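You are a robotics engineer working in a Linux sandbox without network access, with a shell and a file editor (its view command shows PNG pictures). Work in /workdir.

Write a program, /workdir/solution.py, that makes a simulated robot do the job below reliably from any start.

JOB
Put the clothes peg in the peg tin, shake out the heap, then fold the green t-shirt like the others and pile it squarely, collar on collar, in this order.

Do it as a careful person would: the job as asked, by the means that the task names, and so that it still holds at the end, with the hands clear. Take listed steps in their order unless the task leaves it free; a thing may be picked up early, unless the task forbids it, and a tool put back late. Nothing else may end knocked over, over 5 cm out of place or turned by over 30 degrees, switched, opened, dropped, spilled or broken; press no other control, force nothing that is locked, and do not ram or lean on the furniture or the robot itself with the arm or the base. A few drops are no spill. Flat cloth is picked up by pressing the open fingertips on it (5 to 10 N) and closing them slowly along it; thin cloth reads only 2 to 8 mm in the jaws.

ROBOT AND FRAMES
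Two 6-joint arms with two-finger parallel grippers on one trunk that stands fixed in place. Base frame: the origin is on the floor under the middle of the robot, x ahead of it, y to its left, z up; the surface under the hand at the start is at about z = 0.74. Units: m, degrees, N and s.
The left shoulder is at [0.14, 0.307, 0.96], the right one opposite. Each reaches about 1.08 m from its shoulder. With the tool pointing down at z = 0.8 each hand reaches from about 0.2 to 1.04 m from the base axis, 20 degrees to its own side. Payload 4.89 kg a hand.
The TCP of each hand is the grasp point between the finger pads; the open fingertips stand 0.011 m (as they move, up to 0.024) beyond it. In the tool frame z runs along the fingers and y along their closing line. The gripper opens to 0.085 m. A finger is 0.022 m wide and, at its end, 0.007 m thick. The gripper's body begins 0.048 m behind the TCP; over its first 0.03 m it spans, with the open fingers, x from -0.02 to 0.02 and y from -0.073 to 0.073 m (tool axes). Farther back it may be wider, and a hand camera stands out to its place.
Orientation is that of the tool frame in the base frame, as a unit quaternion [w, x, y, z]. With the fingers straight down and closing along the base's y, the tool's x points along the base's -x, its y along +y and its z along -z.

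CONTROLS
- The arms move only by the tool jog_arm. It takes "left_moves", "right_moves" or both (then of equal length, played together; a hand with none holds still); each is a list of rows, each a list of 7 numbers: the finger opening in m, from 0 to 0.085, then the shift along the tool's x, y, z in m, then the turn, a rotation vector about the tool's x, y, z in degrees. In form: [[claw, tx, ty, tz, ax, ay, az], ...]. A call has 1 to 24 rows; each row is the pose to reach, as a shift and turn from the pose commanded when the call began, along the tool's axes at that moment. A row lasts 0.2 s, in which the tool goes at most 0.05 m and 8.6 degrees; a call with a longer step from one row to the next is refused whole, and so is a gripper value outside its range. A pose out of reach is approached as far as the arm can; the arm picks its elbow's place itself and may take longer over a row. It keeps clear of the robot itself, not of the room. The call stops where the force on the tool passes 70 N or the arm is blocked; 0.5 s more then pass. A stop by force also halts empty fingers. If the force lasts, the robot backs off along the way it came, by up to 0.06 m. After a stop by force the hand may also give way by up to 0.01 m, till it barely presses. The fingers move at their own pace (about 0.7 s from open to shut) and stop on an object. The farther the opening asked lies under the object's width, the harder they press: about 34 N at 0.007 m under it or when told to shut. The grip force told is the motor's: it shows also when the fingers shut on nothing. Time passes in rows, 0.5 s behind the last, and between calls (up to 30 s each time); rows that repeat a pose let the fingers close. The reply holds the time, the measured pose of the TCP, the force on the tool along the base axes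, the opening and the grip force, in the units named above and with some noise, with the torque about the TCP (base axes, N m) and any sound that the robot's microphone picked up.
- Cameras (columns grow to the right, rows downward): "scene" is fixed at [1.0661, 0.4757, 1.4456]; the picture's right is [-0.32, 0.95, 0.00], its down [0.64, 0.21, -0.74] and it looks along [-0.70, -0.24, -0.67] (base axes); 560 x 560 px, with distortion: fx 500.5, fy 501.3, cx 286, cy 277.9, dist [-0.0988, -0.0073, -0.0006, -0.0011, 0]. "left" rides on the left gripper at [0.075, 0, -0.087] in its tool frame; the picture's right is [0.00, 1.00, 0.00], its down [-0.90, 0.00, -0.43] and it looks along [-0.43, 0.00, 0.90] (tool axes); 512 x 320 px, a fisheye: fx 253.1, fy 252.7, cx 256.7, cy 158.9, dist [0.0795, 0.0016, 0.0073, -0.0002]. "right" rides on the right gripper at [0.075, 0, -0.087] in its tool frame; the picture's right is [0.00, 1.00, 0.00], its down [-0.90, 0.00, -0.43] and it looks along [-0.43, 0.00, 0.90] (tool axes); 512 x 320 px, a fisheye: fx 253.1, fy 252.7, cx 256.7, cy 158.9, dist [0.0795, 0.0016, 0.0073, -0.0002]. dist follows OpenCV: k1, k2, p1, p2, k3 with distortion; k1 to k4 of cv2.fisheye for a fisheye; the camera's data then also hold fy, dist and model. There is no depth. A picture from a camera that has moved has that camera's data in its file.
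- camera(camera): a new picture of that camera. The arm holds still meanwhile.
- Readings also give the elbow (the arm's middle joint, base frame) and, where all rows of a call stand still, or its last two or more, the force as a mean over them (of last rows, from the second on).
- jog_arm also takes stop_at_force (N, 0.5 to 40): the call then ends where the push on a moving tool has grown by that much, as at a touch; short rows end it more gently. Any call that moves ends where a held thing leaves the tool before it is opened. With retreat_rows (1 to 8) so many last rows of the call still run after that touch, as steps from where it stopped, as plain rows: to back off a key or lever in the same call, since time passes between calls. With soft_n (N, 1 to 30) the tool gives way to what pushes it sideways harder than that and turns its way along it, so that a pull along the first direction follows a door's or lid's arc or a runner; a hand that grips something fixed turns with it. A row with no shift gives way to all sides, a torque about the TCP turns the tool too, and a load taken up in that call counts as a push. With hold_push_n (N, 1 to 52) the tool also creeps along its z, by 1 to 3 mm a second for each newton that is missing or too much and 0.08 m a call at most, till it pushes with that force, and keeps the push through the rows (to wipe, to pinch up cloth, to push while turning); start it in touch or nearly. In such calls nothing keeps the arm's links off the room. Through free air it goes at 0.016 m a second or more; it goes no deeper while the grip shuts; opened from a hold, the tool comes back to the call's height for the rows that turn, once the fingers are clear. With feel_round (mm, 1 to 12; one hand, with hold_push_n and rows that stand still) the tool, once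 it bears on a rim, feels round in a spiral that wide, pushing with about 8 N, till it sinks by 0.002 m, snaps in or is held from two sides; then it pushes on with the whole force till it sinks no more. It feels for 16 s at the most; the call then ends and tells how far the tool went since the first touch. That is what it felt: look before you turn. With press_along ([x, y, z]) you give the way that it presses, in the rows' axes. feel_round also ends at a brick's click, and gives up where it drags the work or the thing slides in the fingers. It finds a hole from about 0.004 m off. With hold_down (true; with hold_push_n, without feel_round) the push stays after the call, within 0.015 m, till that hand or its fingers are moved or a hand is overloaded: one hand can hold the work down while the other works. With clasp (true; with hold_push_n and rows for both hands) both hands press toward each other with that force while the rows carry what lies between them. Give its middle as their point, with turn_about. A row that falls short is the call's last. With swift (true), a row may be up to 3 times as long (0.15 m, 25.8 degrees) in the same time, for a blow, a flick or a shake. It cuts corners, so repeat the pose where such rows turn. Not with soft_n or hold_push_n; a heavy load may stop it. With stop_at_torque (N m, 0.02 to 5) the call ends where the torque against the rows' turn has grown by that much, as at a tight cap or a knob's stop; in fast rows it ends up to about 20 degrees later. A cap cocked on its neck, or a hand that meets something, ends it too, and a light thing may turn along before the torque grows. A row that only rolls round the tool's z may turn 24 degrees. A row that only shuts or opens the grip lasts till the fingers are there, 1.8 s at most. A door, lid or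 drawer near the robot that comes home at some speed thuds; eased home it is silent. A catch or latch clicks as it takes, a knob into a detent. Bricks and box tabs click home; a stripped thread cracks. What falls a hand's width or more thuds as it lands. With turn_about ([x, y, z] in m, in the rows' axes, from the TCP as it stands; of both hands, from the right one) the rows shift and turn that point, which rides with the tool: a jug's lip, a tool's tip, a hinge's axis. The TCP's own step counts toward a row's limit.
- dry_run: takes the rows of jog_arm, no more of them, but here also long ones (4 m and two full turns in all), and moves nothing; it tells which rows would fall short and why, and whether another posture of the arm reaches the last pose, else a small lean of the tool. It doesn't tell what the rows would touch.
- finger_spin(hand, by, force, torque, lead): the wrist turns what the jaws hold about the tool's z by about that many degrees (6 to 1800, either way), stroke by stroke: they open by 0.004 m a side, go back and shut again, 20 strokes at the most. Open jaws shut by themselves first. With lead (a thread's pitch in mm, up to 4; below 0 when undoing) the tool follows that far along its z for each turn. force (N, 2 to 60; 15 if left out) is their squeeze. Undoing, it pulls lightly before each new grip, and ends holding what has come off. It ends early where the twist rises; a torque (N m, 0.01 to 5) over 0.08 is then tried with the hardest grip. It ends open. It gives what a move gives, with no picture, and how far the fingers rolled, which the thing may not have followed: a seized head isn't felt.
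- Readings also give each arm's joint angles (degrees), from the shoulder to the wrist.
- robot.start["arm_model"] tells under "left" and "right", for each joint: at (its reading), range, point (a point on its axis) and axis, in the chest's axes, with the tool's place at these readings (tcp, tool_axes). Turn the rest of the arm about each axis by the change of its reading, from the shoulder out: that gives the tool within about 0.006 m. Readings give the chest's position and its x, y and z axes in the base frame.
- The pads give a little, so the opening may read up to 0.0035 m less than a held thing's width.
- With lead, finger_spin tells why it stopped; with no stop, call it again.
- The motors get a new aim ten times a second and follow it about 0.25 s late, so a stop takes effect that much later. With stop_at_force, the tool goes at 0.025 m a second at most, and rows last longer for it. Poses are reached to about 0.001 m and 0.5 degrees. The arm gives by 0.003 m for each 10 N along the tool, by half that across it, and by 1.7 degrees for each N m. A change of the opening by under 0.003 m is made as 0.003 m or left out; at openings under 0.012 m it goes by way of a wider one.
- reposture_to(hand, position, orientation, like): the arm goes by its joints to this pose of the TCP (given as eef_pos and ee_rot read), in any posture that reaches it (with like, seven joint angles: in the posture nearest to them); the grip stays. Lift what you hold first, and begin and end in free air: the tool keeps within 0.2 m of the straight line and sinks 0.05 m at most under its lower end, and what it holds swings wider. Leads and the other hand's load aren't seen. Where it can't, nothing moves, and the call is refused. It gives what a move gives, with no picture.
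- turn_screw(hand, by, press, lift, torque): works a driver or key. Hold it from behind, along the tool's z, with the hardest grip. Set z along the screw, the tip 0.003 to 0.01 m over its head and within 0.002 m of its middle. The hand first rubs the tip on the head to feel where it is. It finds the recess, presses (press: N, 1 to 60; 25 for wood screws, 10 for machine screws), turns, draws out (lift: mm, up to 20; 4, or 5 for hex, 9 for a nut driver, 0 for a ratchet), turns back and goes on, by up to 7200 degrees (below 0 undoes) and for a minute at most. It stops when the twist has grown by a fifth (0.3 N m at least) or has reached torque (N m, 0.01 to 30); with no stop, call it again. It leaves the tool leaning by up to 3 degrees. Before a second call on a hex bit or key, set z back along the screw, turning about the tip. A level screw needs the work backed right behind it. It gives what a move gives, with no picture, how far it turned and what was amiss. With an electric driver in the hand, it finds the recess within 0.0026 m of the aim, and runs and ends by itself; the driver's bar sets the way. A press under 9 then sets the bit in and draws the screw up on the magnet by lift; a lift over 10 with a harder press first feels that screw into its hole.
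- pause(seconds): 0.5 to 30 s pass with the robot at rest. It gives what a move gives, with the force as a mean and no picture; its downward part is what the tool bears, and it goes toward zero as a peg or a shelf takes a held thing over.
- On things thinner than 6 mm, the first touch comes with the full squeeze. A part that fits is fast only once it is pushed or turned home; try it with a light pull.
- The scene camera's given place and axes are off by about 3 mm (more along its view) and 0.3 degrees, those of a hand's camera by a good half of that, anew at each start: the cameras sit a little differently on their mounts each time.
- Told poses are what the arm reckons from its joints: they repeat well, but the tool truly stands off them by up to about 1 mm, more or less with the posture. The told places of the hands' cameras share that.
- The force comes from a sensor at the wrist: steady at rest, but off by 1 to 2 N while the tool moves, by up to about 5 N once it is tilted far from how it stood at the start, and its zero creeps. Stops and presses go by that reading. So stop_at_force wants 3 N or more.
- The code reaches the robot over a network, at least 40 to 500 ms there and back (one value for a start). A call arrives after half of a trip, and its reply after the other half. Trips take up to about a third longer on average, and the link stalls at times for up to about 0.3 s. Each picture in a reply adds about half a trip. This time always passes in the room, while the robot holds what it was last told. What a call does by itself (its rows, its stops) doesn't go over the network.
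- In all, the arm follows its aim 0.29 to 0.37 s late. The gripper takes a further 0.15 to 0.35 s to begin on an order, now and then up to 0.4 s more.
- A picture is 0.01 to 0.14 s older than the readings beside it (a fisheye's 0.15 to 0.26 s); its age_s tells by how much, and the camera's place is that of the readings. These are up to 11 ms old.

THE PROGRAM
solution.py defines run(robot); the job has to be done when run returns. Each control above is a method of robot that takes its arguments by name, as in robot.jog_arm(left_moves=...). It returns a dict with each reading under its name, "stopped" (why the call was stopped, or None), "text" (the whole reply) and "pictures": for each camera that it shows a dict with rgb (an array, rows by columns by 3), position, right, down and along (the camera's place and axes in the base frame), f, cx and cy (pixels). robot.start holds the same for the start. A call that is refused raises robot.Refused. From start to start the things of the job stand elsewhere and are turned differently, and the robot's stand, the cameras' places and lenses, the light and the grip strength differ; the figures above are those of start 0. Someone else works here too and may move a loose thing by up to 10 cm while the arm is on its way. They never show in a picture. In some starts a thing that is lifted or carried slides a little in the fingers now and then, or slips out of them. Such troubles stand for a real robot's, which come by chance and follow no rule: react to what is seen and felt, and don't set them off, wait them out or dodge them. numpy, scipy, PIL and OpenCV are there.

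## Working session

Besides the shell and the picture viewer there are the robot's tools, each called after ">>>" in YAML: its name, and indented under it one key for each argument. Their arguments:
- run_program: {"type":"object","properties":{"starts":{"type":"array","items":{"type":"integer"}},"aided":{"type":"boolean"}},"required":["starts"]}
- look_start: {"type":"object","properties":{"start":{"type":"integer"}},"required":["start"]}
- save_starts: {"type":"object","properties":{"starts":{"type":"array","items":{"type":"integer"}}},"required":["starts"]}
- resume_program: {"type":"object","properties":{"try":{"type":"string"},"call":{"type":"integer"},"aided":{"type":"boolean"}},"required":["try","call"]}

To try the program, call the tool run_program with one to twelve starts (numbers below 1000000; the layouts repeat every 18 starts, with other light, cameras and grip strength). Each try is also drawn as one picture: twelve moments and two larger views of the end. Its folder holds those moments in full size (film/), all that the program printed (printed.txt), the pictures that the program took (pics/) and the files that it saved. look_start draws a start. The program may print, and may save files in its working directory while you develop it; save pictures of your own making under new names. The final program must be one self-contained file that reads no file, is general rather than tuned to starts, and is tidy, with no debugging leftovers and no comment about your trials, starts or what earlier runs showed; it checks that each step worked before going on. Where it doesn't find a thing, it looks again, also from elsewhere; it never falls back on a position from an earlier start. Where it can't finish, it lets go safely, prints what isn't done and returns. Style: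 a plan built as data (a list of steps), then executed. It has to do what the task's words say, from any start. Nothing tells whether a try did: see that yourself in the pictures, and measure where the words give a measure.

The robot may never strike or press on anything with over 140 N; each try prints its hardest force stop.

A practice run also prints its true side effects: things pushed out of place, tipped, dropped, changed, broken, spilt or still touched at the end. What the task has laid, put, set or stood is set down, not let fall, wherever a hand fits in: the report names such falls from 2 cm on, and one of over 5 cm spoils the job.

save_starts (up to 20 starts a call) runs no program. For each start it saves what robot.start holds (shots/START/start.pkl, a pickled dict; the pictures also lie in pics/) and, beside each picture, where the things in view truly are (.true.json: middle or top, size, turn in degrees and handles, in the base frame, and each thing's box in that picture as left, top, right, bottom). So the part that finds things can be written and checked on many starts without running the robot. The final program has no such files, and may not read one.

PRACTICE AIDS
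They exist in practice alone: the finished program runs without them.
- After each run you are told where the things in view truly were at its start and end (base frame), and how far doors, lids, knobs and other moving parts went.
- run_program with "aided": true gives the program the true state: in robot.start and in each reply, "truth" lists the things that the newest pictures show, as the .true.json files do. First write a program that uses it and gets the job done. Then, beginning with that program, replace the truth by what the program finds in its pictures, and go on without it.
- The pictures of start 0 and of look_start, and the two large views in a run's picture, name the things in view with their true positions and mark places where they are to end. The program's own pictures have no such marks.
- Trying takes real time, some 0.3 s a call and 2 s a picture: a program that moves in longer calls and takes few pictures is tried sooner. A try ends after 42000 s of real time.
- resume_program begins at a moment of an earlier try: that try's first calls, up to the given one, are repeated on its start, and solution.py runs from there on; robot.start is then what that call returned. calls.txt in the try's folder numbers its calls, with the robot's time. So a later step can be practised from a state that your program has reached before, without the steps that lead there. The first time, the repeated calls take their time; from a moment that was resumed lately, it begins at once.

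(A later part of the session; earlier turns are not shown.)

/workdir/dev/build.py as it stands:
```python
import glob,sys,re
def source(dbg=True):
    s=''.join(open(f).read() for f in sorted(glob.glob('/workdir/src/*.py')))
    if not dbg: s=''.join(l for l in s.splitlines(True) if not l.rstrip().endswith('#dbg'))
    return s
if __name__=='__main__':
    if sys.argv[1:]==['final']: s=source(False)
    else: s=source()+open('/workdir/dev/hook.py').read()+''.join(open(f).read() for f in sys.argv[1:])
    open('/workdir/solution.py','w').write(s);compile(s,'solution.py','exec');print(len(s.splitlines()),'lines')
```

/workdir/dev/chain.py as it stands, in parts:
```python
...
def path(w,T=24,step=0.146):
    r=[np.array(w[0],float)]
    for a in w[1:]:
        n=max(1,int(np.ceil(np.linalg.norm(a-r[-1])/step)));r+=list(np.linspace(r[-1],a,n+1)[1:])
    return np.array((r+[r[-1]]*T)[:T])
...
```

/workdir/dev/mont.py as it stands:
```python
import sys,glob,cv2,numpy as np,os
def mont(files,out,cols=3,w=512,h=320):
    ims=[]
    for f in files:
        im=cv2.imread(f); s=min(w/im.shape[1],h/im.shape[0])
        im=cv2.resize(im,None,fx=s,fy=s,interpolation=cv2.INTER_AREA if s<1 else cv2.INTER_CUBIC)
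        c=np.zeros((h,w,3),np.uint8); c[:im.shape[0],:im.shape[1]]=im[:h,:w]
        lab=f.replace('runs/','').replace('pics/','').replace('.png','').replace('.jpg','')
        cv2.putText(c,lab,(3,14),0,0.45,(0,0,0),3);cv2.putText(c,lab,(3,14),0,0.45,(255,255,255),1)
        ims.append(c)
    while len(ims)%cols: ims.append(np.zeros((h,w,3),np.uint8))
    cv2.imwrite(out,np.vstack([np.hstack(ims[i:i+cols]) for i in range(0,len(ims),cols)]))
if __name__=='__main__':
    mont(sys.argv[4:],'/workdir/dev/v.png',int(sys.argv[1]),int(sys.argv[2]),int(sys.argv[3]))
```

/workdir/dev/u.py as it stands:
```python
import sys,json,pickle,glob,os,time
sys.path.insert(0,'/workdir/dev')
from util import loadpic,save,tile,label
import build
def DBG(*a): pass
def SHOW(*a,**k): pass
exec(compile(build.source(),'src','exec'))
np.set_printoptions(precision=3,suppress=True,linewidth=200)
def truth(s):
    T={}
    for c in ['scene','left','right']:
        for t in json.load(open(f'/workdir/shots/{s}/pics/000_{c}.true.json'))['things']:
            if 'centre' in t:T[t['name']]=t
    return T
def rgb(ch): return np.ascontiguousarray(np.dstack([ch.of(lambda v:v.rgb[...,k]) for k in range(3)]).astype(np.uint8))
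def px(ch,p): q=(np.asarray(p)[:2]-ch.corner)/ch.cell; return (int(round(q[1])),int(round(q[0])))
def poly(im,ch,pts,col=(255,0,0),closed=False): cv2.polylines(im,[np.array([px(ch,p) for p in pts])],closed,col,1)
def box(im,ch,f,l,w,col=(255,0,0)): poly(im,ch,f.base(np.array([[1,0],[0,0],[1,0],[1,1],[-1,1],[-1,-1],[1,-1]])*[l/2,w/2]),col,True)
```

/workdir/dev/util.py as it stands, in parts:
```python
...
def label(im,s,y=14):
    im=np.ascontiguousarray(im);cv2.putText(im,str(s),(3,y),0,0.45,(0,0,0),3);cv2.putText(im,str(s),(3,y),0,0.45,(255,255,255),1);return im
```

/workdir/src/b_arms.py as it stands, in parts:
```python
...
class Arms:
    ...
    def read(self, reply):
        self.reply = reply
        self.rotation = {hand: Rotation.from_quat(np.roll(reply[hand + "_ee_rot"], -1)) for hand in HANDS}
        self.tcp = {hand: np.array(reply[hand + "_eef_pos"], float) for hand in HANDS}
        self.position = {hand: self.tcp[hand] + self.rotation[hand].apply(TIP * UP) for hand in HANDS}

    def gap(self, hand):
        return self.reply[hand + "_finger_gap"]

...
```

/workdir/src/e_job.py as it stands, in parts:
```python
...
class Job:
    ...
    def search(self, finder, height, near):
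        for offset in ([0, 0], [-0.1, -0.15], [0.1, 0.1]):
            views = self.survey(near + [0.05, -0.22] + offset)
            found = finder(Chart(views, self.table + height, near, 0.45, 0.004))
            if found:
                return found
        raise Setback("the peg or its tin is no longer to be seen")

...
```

View /workdir/dev/v.png

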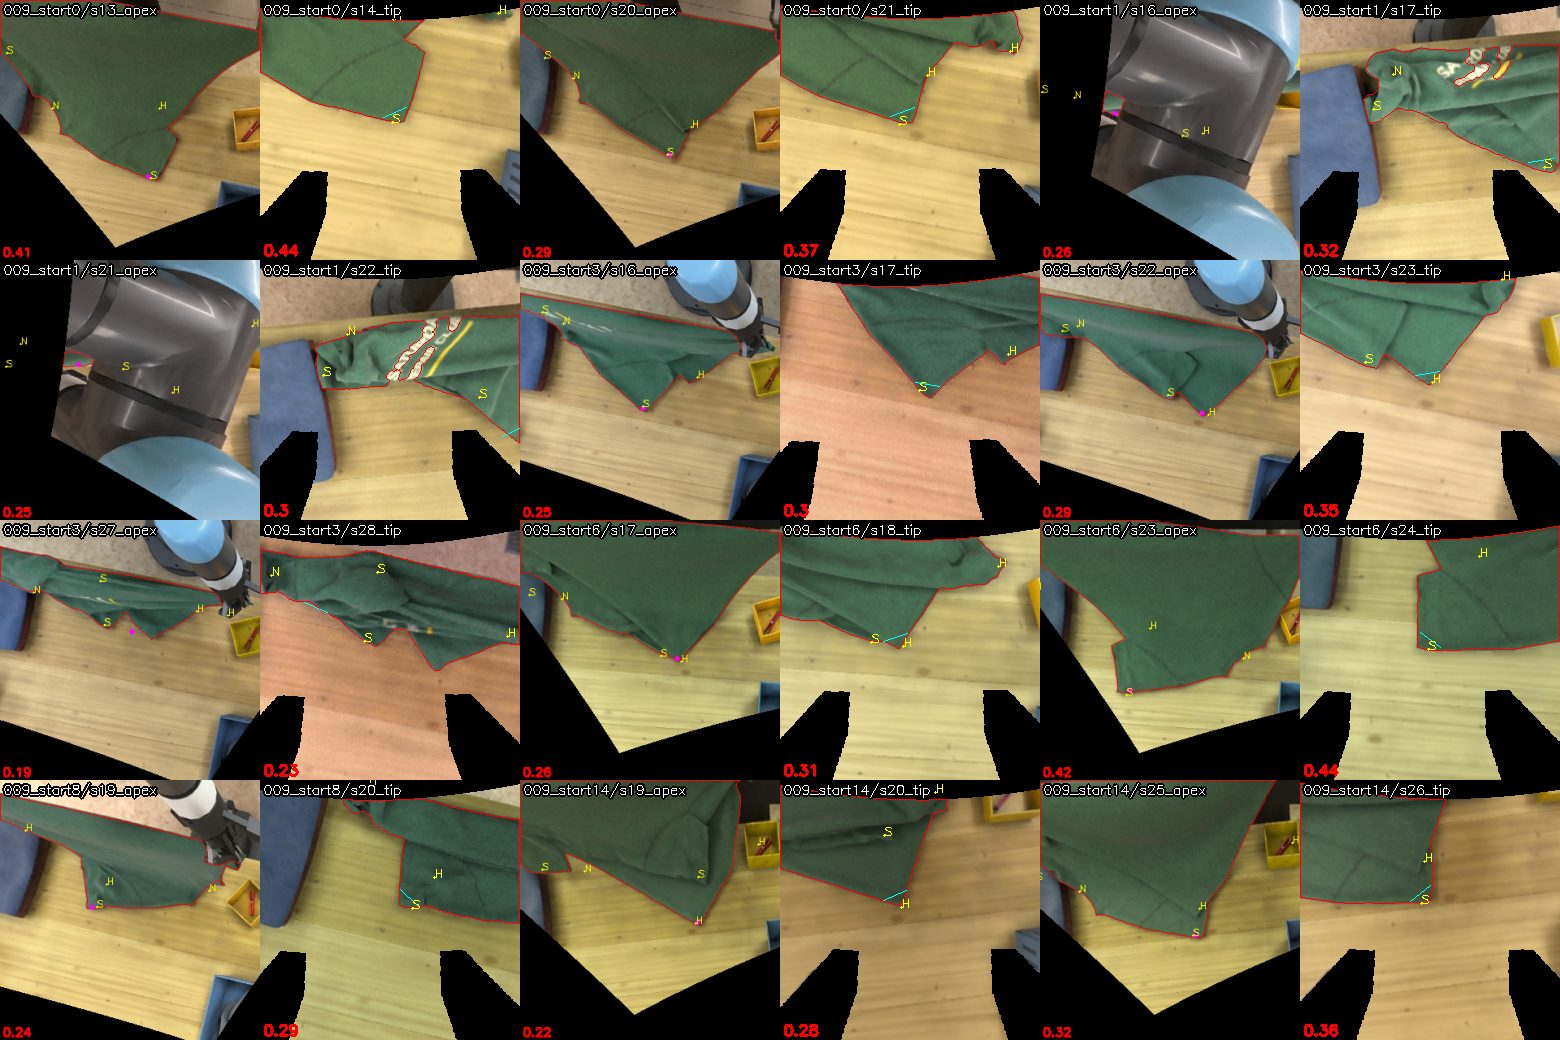

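```bash
cd /workdir && f(){ grep -B$3 -m$4 "SETBACK.*$2" runs/009_start$1/log.txt | grep -v "pic\|show\|STEP" | sed 's/the commanded pose is now the measured one//; s/  */ /g' | cut -c1-190; echo; }; f 0 blocked 3 1; f 3 "held thing" 6 1; f 6 slipped 6 2; f 3 "peg isn" 5 1; f 14 "peg isn" 5 1; f 8 "no shirt" 6 1; grep -A7 "s06_peg" runs/009_start0/log.txt | cut -c1-150
```

```text
 88[2330|210.9] 12 sw l:[0.579 0.3 1.483] F[ 1 -1 2] g4.4 r:[ 0.512 -0.095 1.482] F[-1 0 0] g6.0 
 89[2399|215.5] 18 sw l:[1.082 0.207 0.784] F[ 0 -2 3] g4.4 r:[ 1.017 -0.198 0.778] F[-1 1 1] g6.0 the left forearm leant on something, up to 33 N | hardest press of base, trunk or arm so fa
 90[2427|217.6] 13 l:[1.089 0.209 0.791] F[ 0 -1 3] g35.2 r:[ 1.021 -0.203 0.777] F[0 0 0] g35.2 left hand out of reach, approached as far as the arm can: row 7 (row 7: joint 3 at its end (1
SETBACK a move was cut short: stopped in row 7 (left hand): the arm was blocked (forearm on something outside); 

 74[1046|126.7] 5 sw r:[0.824 0.14 0.762] F[0 0 1] g50.5 
 75[1113|130.8] 10 ho r:[0.826 0.142 0.758] F[0 1 8] g4.9 
 76[1153|133.2] 10 sw l:[0.788 0.446 1.239] F[-1 0 0] g0.0 r:[ 0.674 -0.164 1.236] F[ 0 0 -1] g4.9 stopped in row 8 (left hand): the held thing left the tool; 
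SETBACK a move was cut short: stopped in row 8 (left hand): the held thing left the tool; 

 49[ 875| 98.3] 8 sw l:[0.523 0.357 1.359] F[ 0 -1 0] g3.6 r:[ 0.482 -0.301 1.354] F[ 0 1 -1] g4.4 
 50[ 915|101.5] 23 st l:[0.526 0.4 1.358] F[0 0 0] g1.2 r:[ 0.477 -0.345 1.356] F[ 0 0 -2] g4.4 stopped in row 12 (left hand): the force on the tool changed by as much as was asked; the comm
width 0.7342
 51[ 969|106.5] 18 sw l:[0.678 0.383 1.278] F[0 0 0] g0.0 r:[ 0.627 -0.35 1.279] F[-1 0 -1] g4.4 
 53[1017|110.1] 11 l:[0.399 0.402 0.958] F[0 0 0] g0.0 r:[ 0.347 -0.329 0.96 ] F[1 1 0] g4.4 
SETBACK the shirt has slipped out of the fingers
--
 99[2615|220.4] 5 sw l:[0.533 0.076 0.765] F[0 0 1] g50.4 
100[2675|224.1] 10 ho l:[0.534 0.076 0.761] F[-1 0 9] g4.8 
101[2720|227.1] 10 sw l:[0.523 0.343 1.415] F[ 0 -13 -1] g4.0 r:[ 0.481 -0.288 1.417] F[ 0 13 -1] g5.6 
102[2739|228.4] 23 st l:[0.524 0.36 1.416] F[0 0 0] g3.2 r:[ 0.478 -0.305 1.418] F[0 1 0] g0.0 stopped in row 3 (right hand): the held thing left the tool; 
SETBACK the shirt has slipped out of the fingers

 20[ 30| 23.9] 5 l:[0.684 0.374 0.794] F[0 0 1] g39.9 
 21[ 34| 27.5] 20 st l:[0.684 0.374 0.754] F[0 0 2] g39.9 stopped in row 15 (left hand): the force on the tool changed by as much as was asked; the commanded pose now lies on the row's line,
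 22[ 35| 29.8] 5 l:[0.683 0.374 0.757] F[-1 1 0] g6.1 
 23[ 37| 31.0] 3 l:[0.683 0.374 0.857] F[0 0 0] g6.1 
SETBACK the peg isn't between the fingers

 19[ 30| 25.6] 5 l:[ 0.331 -0.062 0.794] F[0 0 1] g40.8 
 20[ 33| 28.9] 20 st l:[ 0.331 -0.062 0.76 ] F[-1 1 2] g40.5 stopped in row 14 (left hand): the force on the tool changed by as much as was asked; the commanded pose now lies on the row's li
 21[ 35| 31.4] 5 l:[ 0.331 -0.062 0.762] F[0 0 1] g5.1 
 22[ 36| 32.8] 3 l:[ 0.331 -0.062 0.862] F[0 1 0] g5.1 
SETBACK the peg isn't between the fingers

 35[ 131| 67.7] 12 sw l:[0.626 0.492 1.029] F[-1 -2 -1] g85.3 r:[ 0.606 -0.012 0.833] F[0 0 1] g7.6 
 36[ 231| 71.4] 13 sw l:[0.627 0.492 1.03 ] F[-1 -3 -2] g85.3 r:[0.521 0.028 1.638] F[ 0 -1 -3] g7.1 
SETBACK no shirt is seen to hang from the hand

   show s06_peg Frame([0.51602, 0.35161],82.304)
 19[  32| 28.9] 5  l:[0.516 0.352 0.794] F[0 0 0] g40.0 
 20[  35| 32.3] 20 st l:[0.516 0.352 0.763] F[0 0 1] g40.0 stopped in row 13 (left hand): the force on the tool changed by as much as was asked; the c
 21[  38| 34.9] 5  l:[0.517 0.352 0.765] F[0 0 0] g13.2 
 22[  39| 36.5] 3  l:[0.517 0.352 0.864] F[0 0 0] g13.2 
 23[  41| 38.3] 4 sw l:[0.684 0.422 1.004] F[0 0 0] g13.2 
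 24[  43|  0.0] pic left [[0.548,0.106,0.742],[0.584,0.081,0.742],[0.543,0.027,0.758],[0.54,0.044,0.741]] [0.641,0.046,0.837] 0.1 0.909
tin score 0.9268
```

```bash
cd /workdir && cat > dev/tr.py <<'E'
import sys,ast
def rows(run):
    for l in open(f'/workdir/runs/{run}/truth.txt'):
        n,t=l.split(' ',1);yield int(n),ast.literal_eval(t) or []
if __name__=='__main__':
  for run in sys.argv[2:]:
    last=None
    for n,T in rows(run):
        for t in T:
            if t['name']==sys.argv[1] and 'centre' in t:
                v=(t['centre'],t.get('turn',t.get('turn_deg')))
                if v!=last: print(run,n,v)
                last=v
E
python3 dev/tr.py "clothes peg" 009_start3 009_start14; python3 dev/tr.py "peg tin" 009_start6; grep -h "^ *1[34][0-9]\[" runs/009_start6/log.txt | grep -v pic | cut -c1-110 | tail -9; python3 dev/mont.py 4 390 300 runs/009_start8/pics/04[0-9]_left.png runs/009_start8/s09_heap.png runs/009_start8/s10_heap.png runs/009_start0/s17_heap.png
```

```text
009_start3 1 ([0.687, 0.372, 0.738], None)
009_start3 28 ([0.661, 0.309, 0.738], None)
009_start3 41 ([0.798, 0.483, 0.977], None)
009_start3 48 ([0.749, 0.512, 0.742], None)
009_start14 1 ([0.33, -0.065, 0.744], None)
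009_start14 27 ([0.399, -0.125, 0.744], None)
009_start14 40 ([0.363, 0.037, 0.984], None)
009_start14 47 ([0.317, 0.077, 0.748], None)
009_start6 1 ([0.459, 0.405, 0.755], None)
009_start6 114 ([0.457, 0.421, 0.755], None)
139[3751|320.6] 15 sw r:[ 0.662 -0.123  1.027] F[-1  1  1] g85.2 
141[3774|323.1] 5 sw r:[ 0.635 -0.096  0.765] F[0 0 1] g50.4 
142[3817|326.7] 10 ho r:[ 0.636 -0.097  0.761] F[0 0 9] g5.6 
143[3854|329.7] 10 sw l:[0.523 0.346 1.418] F[ 0 -1 -1] g6.0 r:[ 0.478 -0.294  1.414] F[0 1 0] g5.2 
144[3884|332.7] 23 st l:[0.526 0.385 1.418] F[ 0 -3 -1] g6.0 r:[ 0.476 -0.331  1.416] F[1 3 0] g5.6 stopped in
145[3959|337.8] 19 sw l:[0.93  0.35  1.369] F[ 1 -3  0] g4.8 r:[ 0.883 -0.354  1.37 ] F[ 3  2 -2] g3.6 
146[4025|343.0] 21  l:[0.405 0.265 0.826] F[ 1 -1  0] g4.8 r:[ 0.368 -0.195  0.829] F[0 0 0] g3.6 
147[4062|345.9] 10  l:[0.399 0.267 0.978] F[ 1  0 -1] g85.2 r:[ 0.367 -0.194  0.978] F[0 0 0] g84.8 
148[4064|348.3] 6 sw l:[0.569 0.236 1.308] F[0 0 0] g85.2 r:[ 0.57  -0.201  1.307] F[-1  0  1] g84.8 
```

View /workdir/dev/v.png

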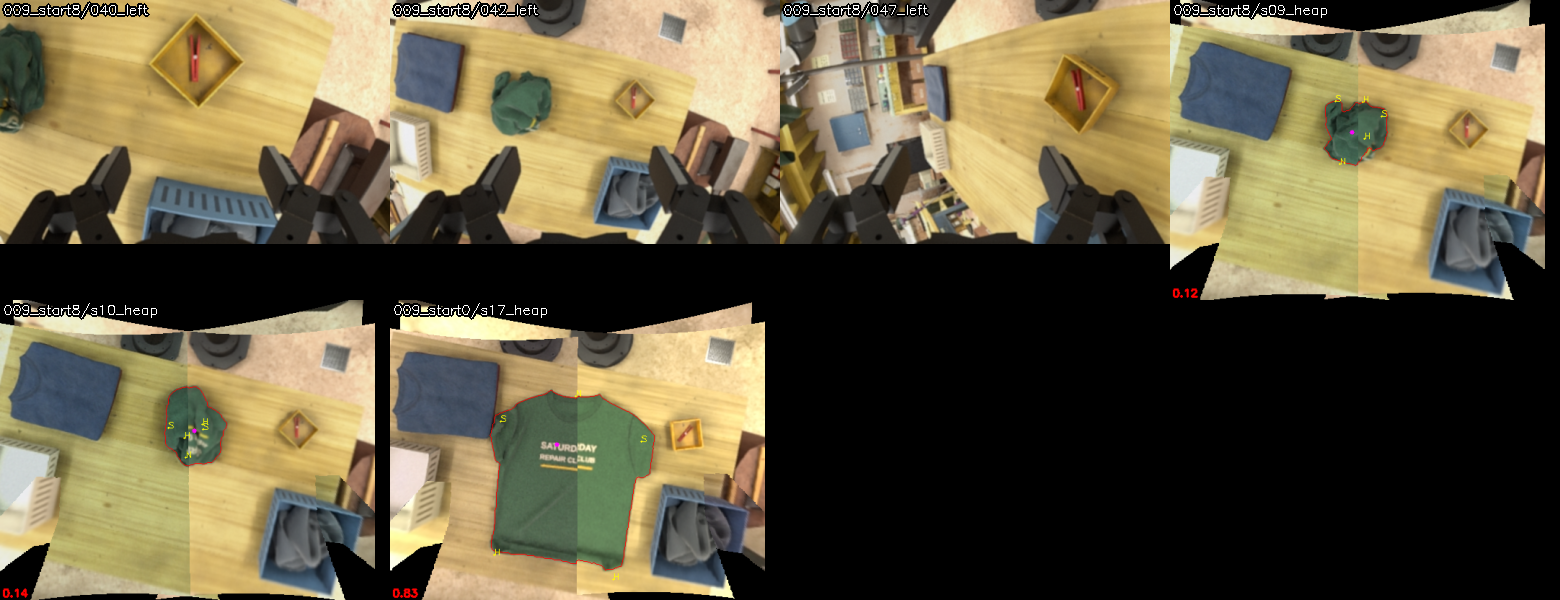

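```bash
cd /workdir && cat > dev/hangs.py <<'E'
import sys,re,ast,numpy as np
for run in sys.argv[1:]:
    pos={};out=[];gap={}
    for l in open(f'/workdir/runs/{run}/log.txt'):
        for h,p,g in re.findall(r'([lr]):\[([^\]]*)\] F\[[^\]]*\] g(\S+)',l): pos[h]=np.array(p.split(),float);gap[h]=float(g)
        m=re.search(r'pic (\w+) (\[\[\S*) (\S*)',l)
        if m: C=np.array(ast.literal_eval(m[2])+[ast.literal_eval(m[3])]);cam=m[1][0]
        if l.startswith('hang'):
            h='l' if cam=='r' else 'r';p=pos[h]-[0,0,.024]
            out.append(f"{l.split()[1]:5} g{gap[h]:.0f} "+' '.join(f'{100*(p[2]-c[2]):2.0f}' for c in C))
    print(run,' | '.join(out))
E
python3 dev/hangs.py 009_start{0,1,3,6,8,14}; python3 dev/mont.py 7 220 220 runs/009_start1/s1[1-5]_tip.png runs/009_start1/s2[4-8]_tip.png runs/009_start8/s1[1-5]_tip.png runs/009_start14/s1[4-8]_tip.png runs/009_start6/s11_tip.png
```

```text
009_start0 0.44  g12 37 44 28 13 -1 | 0.61  g7 19  7 53 59 58 | 0.745 g4 50 70 59  1 27 | 0.53  g3 49 52 34 27 14 | 0.735 g4 34 -0 49 70 63 | 0.415 g5 38 32 30 39 27 | 0.77  g4 75 51 -0 67 34
009_start1 0.435 g13 41 39 28 13 -2 | 0.69  g3 35 -0 47 69 62 | 0.71  g4 52 67 48  8 13 | 0.72  g5 37 -1 47 69 62 | 0.755 g4 55 72 53  8 20 | 0.635 g4 64 60 28 36  1 | 0.745 g4 40 -1 50 74 65 | 0.57  g3 37 58 52 14 29 | 0.705 g6 32 -0 49 68 63 | 0.715 g5 53 73 61  2 27 | 0.715 g4 36  0 48 69 63 | 0.74  g4 52 71 56  4 22
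009_start3 0.505 g7 49 37 15 27 -3 | 0.73  g5 -0 36 70 53 64 | 0.53  g4 37 51 40 15  7 | 0.695 g6 29  1 53 67 64 | 0.76  g3 60 71 46 17  8 | 0.755 g2 64 58 23 42 10 | 0.47  g7 36 44 30  6 16 | 0.775 g3 42 -2 51 76 67
009_start6 0.465 g11 39 48 28 14 -2 | 0.75  g4 38  2 55 72 65 | 0.425 g5 22 44 21 27 14 | 0.64  g7 31  0 44 64 59 | 0.66  g4 60 64 35 22  0 | 0.755 g4 40 -1 51 74 66 | 0.43  g4 29 34 44 29 33 | 0.72  g5 70 48 -1 60 27 | 0.77  g4 -1 40 73 51 66
009_start8 0.435 g6 44 42 28 32 16 | 0.7   g8 -1 36 68 48 62 | 0.715 g4 70 51  4 56 23 | 0.725 g6 -1 39 70 46 61 | 0.715 g5 71 50 -1 59 23 | 0.46  g8 19  5 44 25 31 | 0.745 g4 75 52 -1 55 18
009_start14 0.495 g13 42 50 28 15 -2 | 0.65  g6 22 -0 52 60 60 | 0.68  g4 57 72 51 12 16 | 0.63  g6 35 -2 30 61 48 | 0.755 g5 58 72 50 10 12 | 0.385 g4 37 39 37 32 27 | 0.775 g3 40 -1 50 72 65
```

View /workdir/dev/v.png

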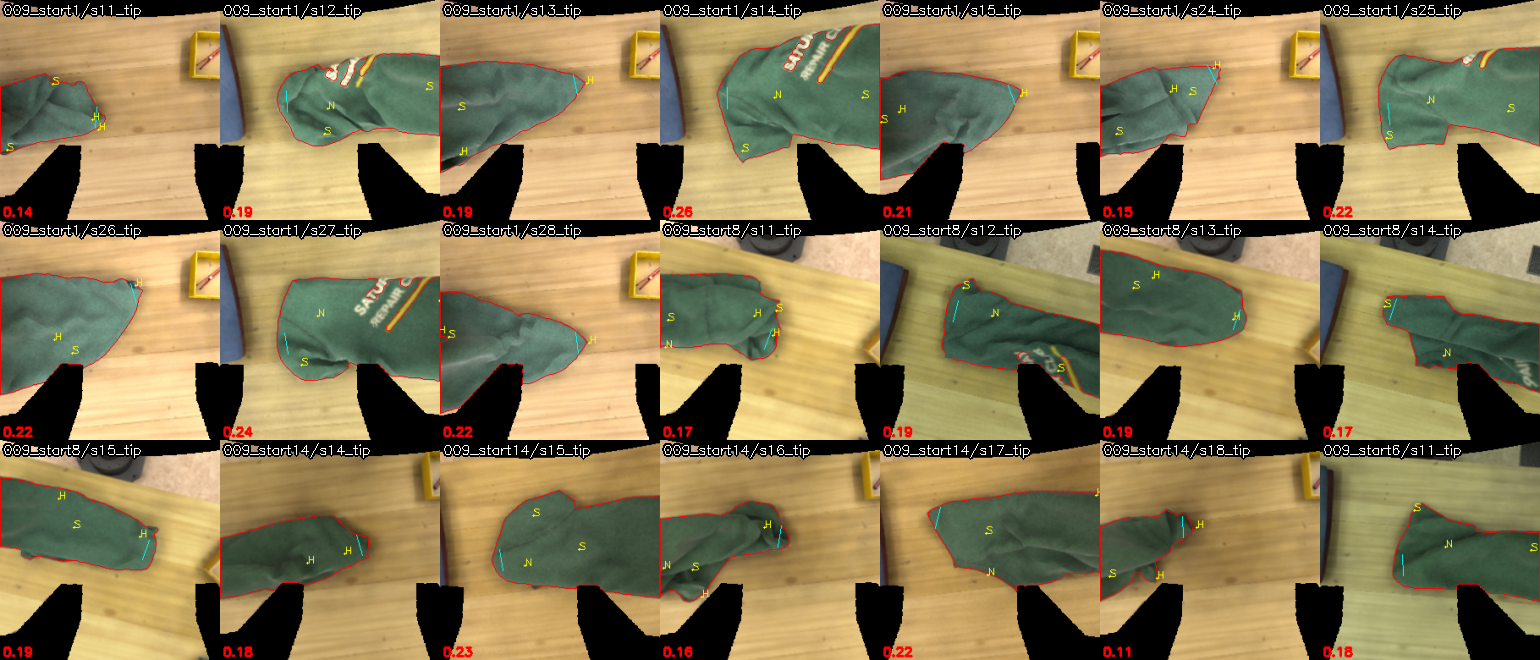

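```bash
cd /workdir && cat > dev/a.py <<'E'
import sys,re,ast,cv2,numpy as np,glob
from scipy import ndimage
R=[]
for run in sorted(glob.glob('runs/009_*')):
    L=open(run+'/log.txt').read().split('\n');ang=float(re.findall(r"'bench':Frame\(\[[^\]]*\],([-\d.]+)",open(run+'/states.txt').read())[-1])
    span=None
    for l in L:
        m=re.search(r'pic (\w+) (\[\[\S*) (\S*)',l)
        if m: C=np.array(ast.literal_eval(m[2])+[ast.literal_eval(m[3])]);cam=m[1]
        if l.startswith('hang'): span=float(l.split()[1]);low='HHSSS'[C[:,2].argmin()]
        if '_tip' in l and span:
            im=cv2.imread(run+'/'+l.split()[1]+'.png');red=(im==[0,0,255]).all(-1)|(im==[0,255,255]).all(-1)|(im==[255,255,0]).all(-1)
            m=ndimage.binary_opening(ndimage.binary_fill_holes(red),iterations=2);P=np.argwhere(m)*0.002
            a=np.radians(ang+(90 if cam=='left' else -90));r=P@[np.cos(a),np.sin(a)]
            if span>0.62 and len(r):R.append((low,span,*[int((r>r.max()-d).sum()*0.04) for d in (.04,.07,.1,.14)]))
            span=None
for k in 'HS':
    for j in (2,3,4,5): print(k,sorted(r[j] for r in R if r[0]==k))
import pickle
for s in range(18):
    f=(glob.glob(f'runs/00[69]_start{s}/states.txt')+[None])[0]
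    if f: print(s,re.findall(r"'bench':Frame\(([^)]*)\),'lane':([^,]*)",open(f).read())[-1],end='; ')
E
python3 dev/a.py; python3 - <<'E'
import sys;sys.path.insert(0,'/workdir/dev')
from u import *
print([(s,truth(s)['green work t-shirt']['centre'][:2]) for s in range(18)])
E
```

```text
H [4, 5, 17, 17, 18, 18, 20, 21, 21, 21, 25, 30, 30, 32, 37]
H [5, 6, 44, 45, 47, 47, 49, 50, 52, 54, 62, 65, 73, 73, 82]
H [5, 6, 74, 79, 80, 84, 86, 92, 93, 96, 102, 109, 113, 121, 133]
H [11, 17, 119, 137, 139, 148, 149, 154, 165, 165, 170, 176, 186, 191, 198]
S [4, 4, 4, 4, 4, 4, 4, 4, 4, 4, 5, 5, 5, 5, 5, 5, 5, 28]
S [5, 5, 5, 5, 5, 5, 5, 6, 6, 7, 8, 8, 8, 9, 9, 9, 9, 78]
S [5, 5, 5, 5, 6, 6, 7, 8, 8, 9, 9, 9, 10, 10, 16, 25, 41, 131]
S [5, 5, 5, 6, 7, 8, 8, 9, 9, 9, 15, 22, 47, 56, 58, 82, 117, 205]
[(0, [0.624, 0.057]), (1, [0.497, 0.005]), (2, [0.579, 0.074]), (3, [0.798, 0.104]), (4, [0.609, 0.02]), (5, [0.716, 0.035]), (6, [0.524, 0.016]), (7, [0.499, 0.147]), (8, [0.61, 0.006]), (9, [0.5, 0.137]), (10, [0.499, 0.164]), (11, [0.507, 0.115]), (12, [0.552, 0.063]), (13, [0.51, -0.01]), (14, [0.507, -0.274]), (15, [0.636, 0.082]), (16, [0.548, 0.047]), (17, [0.604, 0.069])]Traceback (most recent call last):
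  File "/workdir/dev/a.py", line 22, in <module>
    if f: print(s,re.findall(r"'bench':Frame\(([^)]*)\),'lane':([^,]*)",open(f).read())[-1],end='; ')
                  ~~~~~~~~~~~~~~~~~~~~~~~~~~~~~~~~~~~~~~~~~~~~~~~~~~~~~~~~~~~~~~~~~~~~~^^^^
IndexError: list index out of range
```

```bash
cd /workdir && python3 - <<'E'
s=open('dev/a.py').read()
s=s.replace("m=ndimage.binary_opening(ndimage.binary_fill_holes(red),iterations=2);","f=np.log(im+6.);m=ndimage.binary_opening(ndimage.binary_fill_holes(ndimage.binary_closing((f[...,1]-f[...,2]>0.1)&(f[...,0]-f[...,1]<0.05),iterations=3)),iterations=3);lb,n=ndimage.label(m);m=lb==1+np.bincount(lb.ravel())[1:].argmax();")
s=s[:s.index('import pickle')]
open('dev/a.py','w').write(s)
E
python3 dev/a.py
```

```text
H [17, 18, 18, 18, 20, 20, 20, 22, 23, 24, 29, 29, 30, 32, 36]
H [43, 44, 45, 46, 51, 51, 51, 53, 53, 57, 61, 63, 71, 72, 81]
H [72, 76, 78, 83, 87, 87, 90, 92, 95, 96, 99, 106, 110, 119, 130]
H [116, 133, 134, 137, 143, 147, 149, 151, 162, 166, 166, 179, 183, 187, 194]
S [18, 23, 27, 31, 31, 32, 34, 37, 39, 39, 50, 54, 55, 55, 56, 60, 63, 66]
S [48, 56, 65, 71, 71, 80, 81, 83, 89, 89, 106, 109, 115, 116, 121, 124, 124, 129]
S [82, 100, 102, 114, 119, 128, 134, 141, 145, 147, 153, 165, 168, 173, 181, 192, 195, 198]
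S [148, 160, 166, 172, 190, 204, 206, 209, 210, 224, 227, 231, 235, 247, 266, 271, 288, 295]
```

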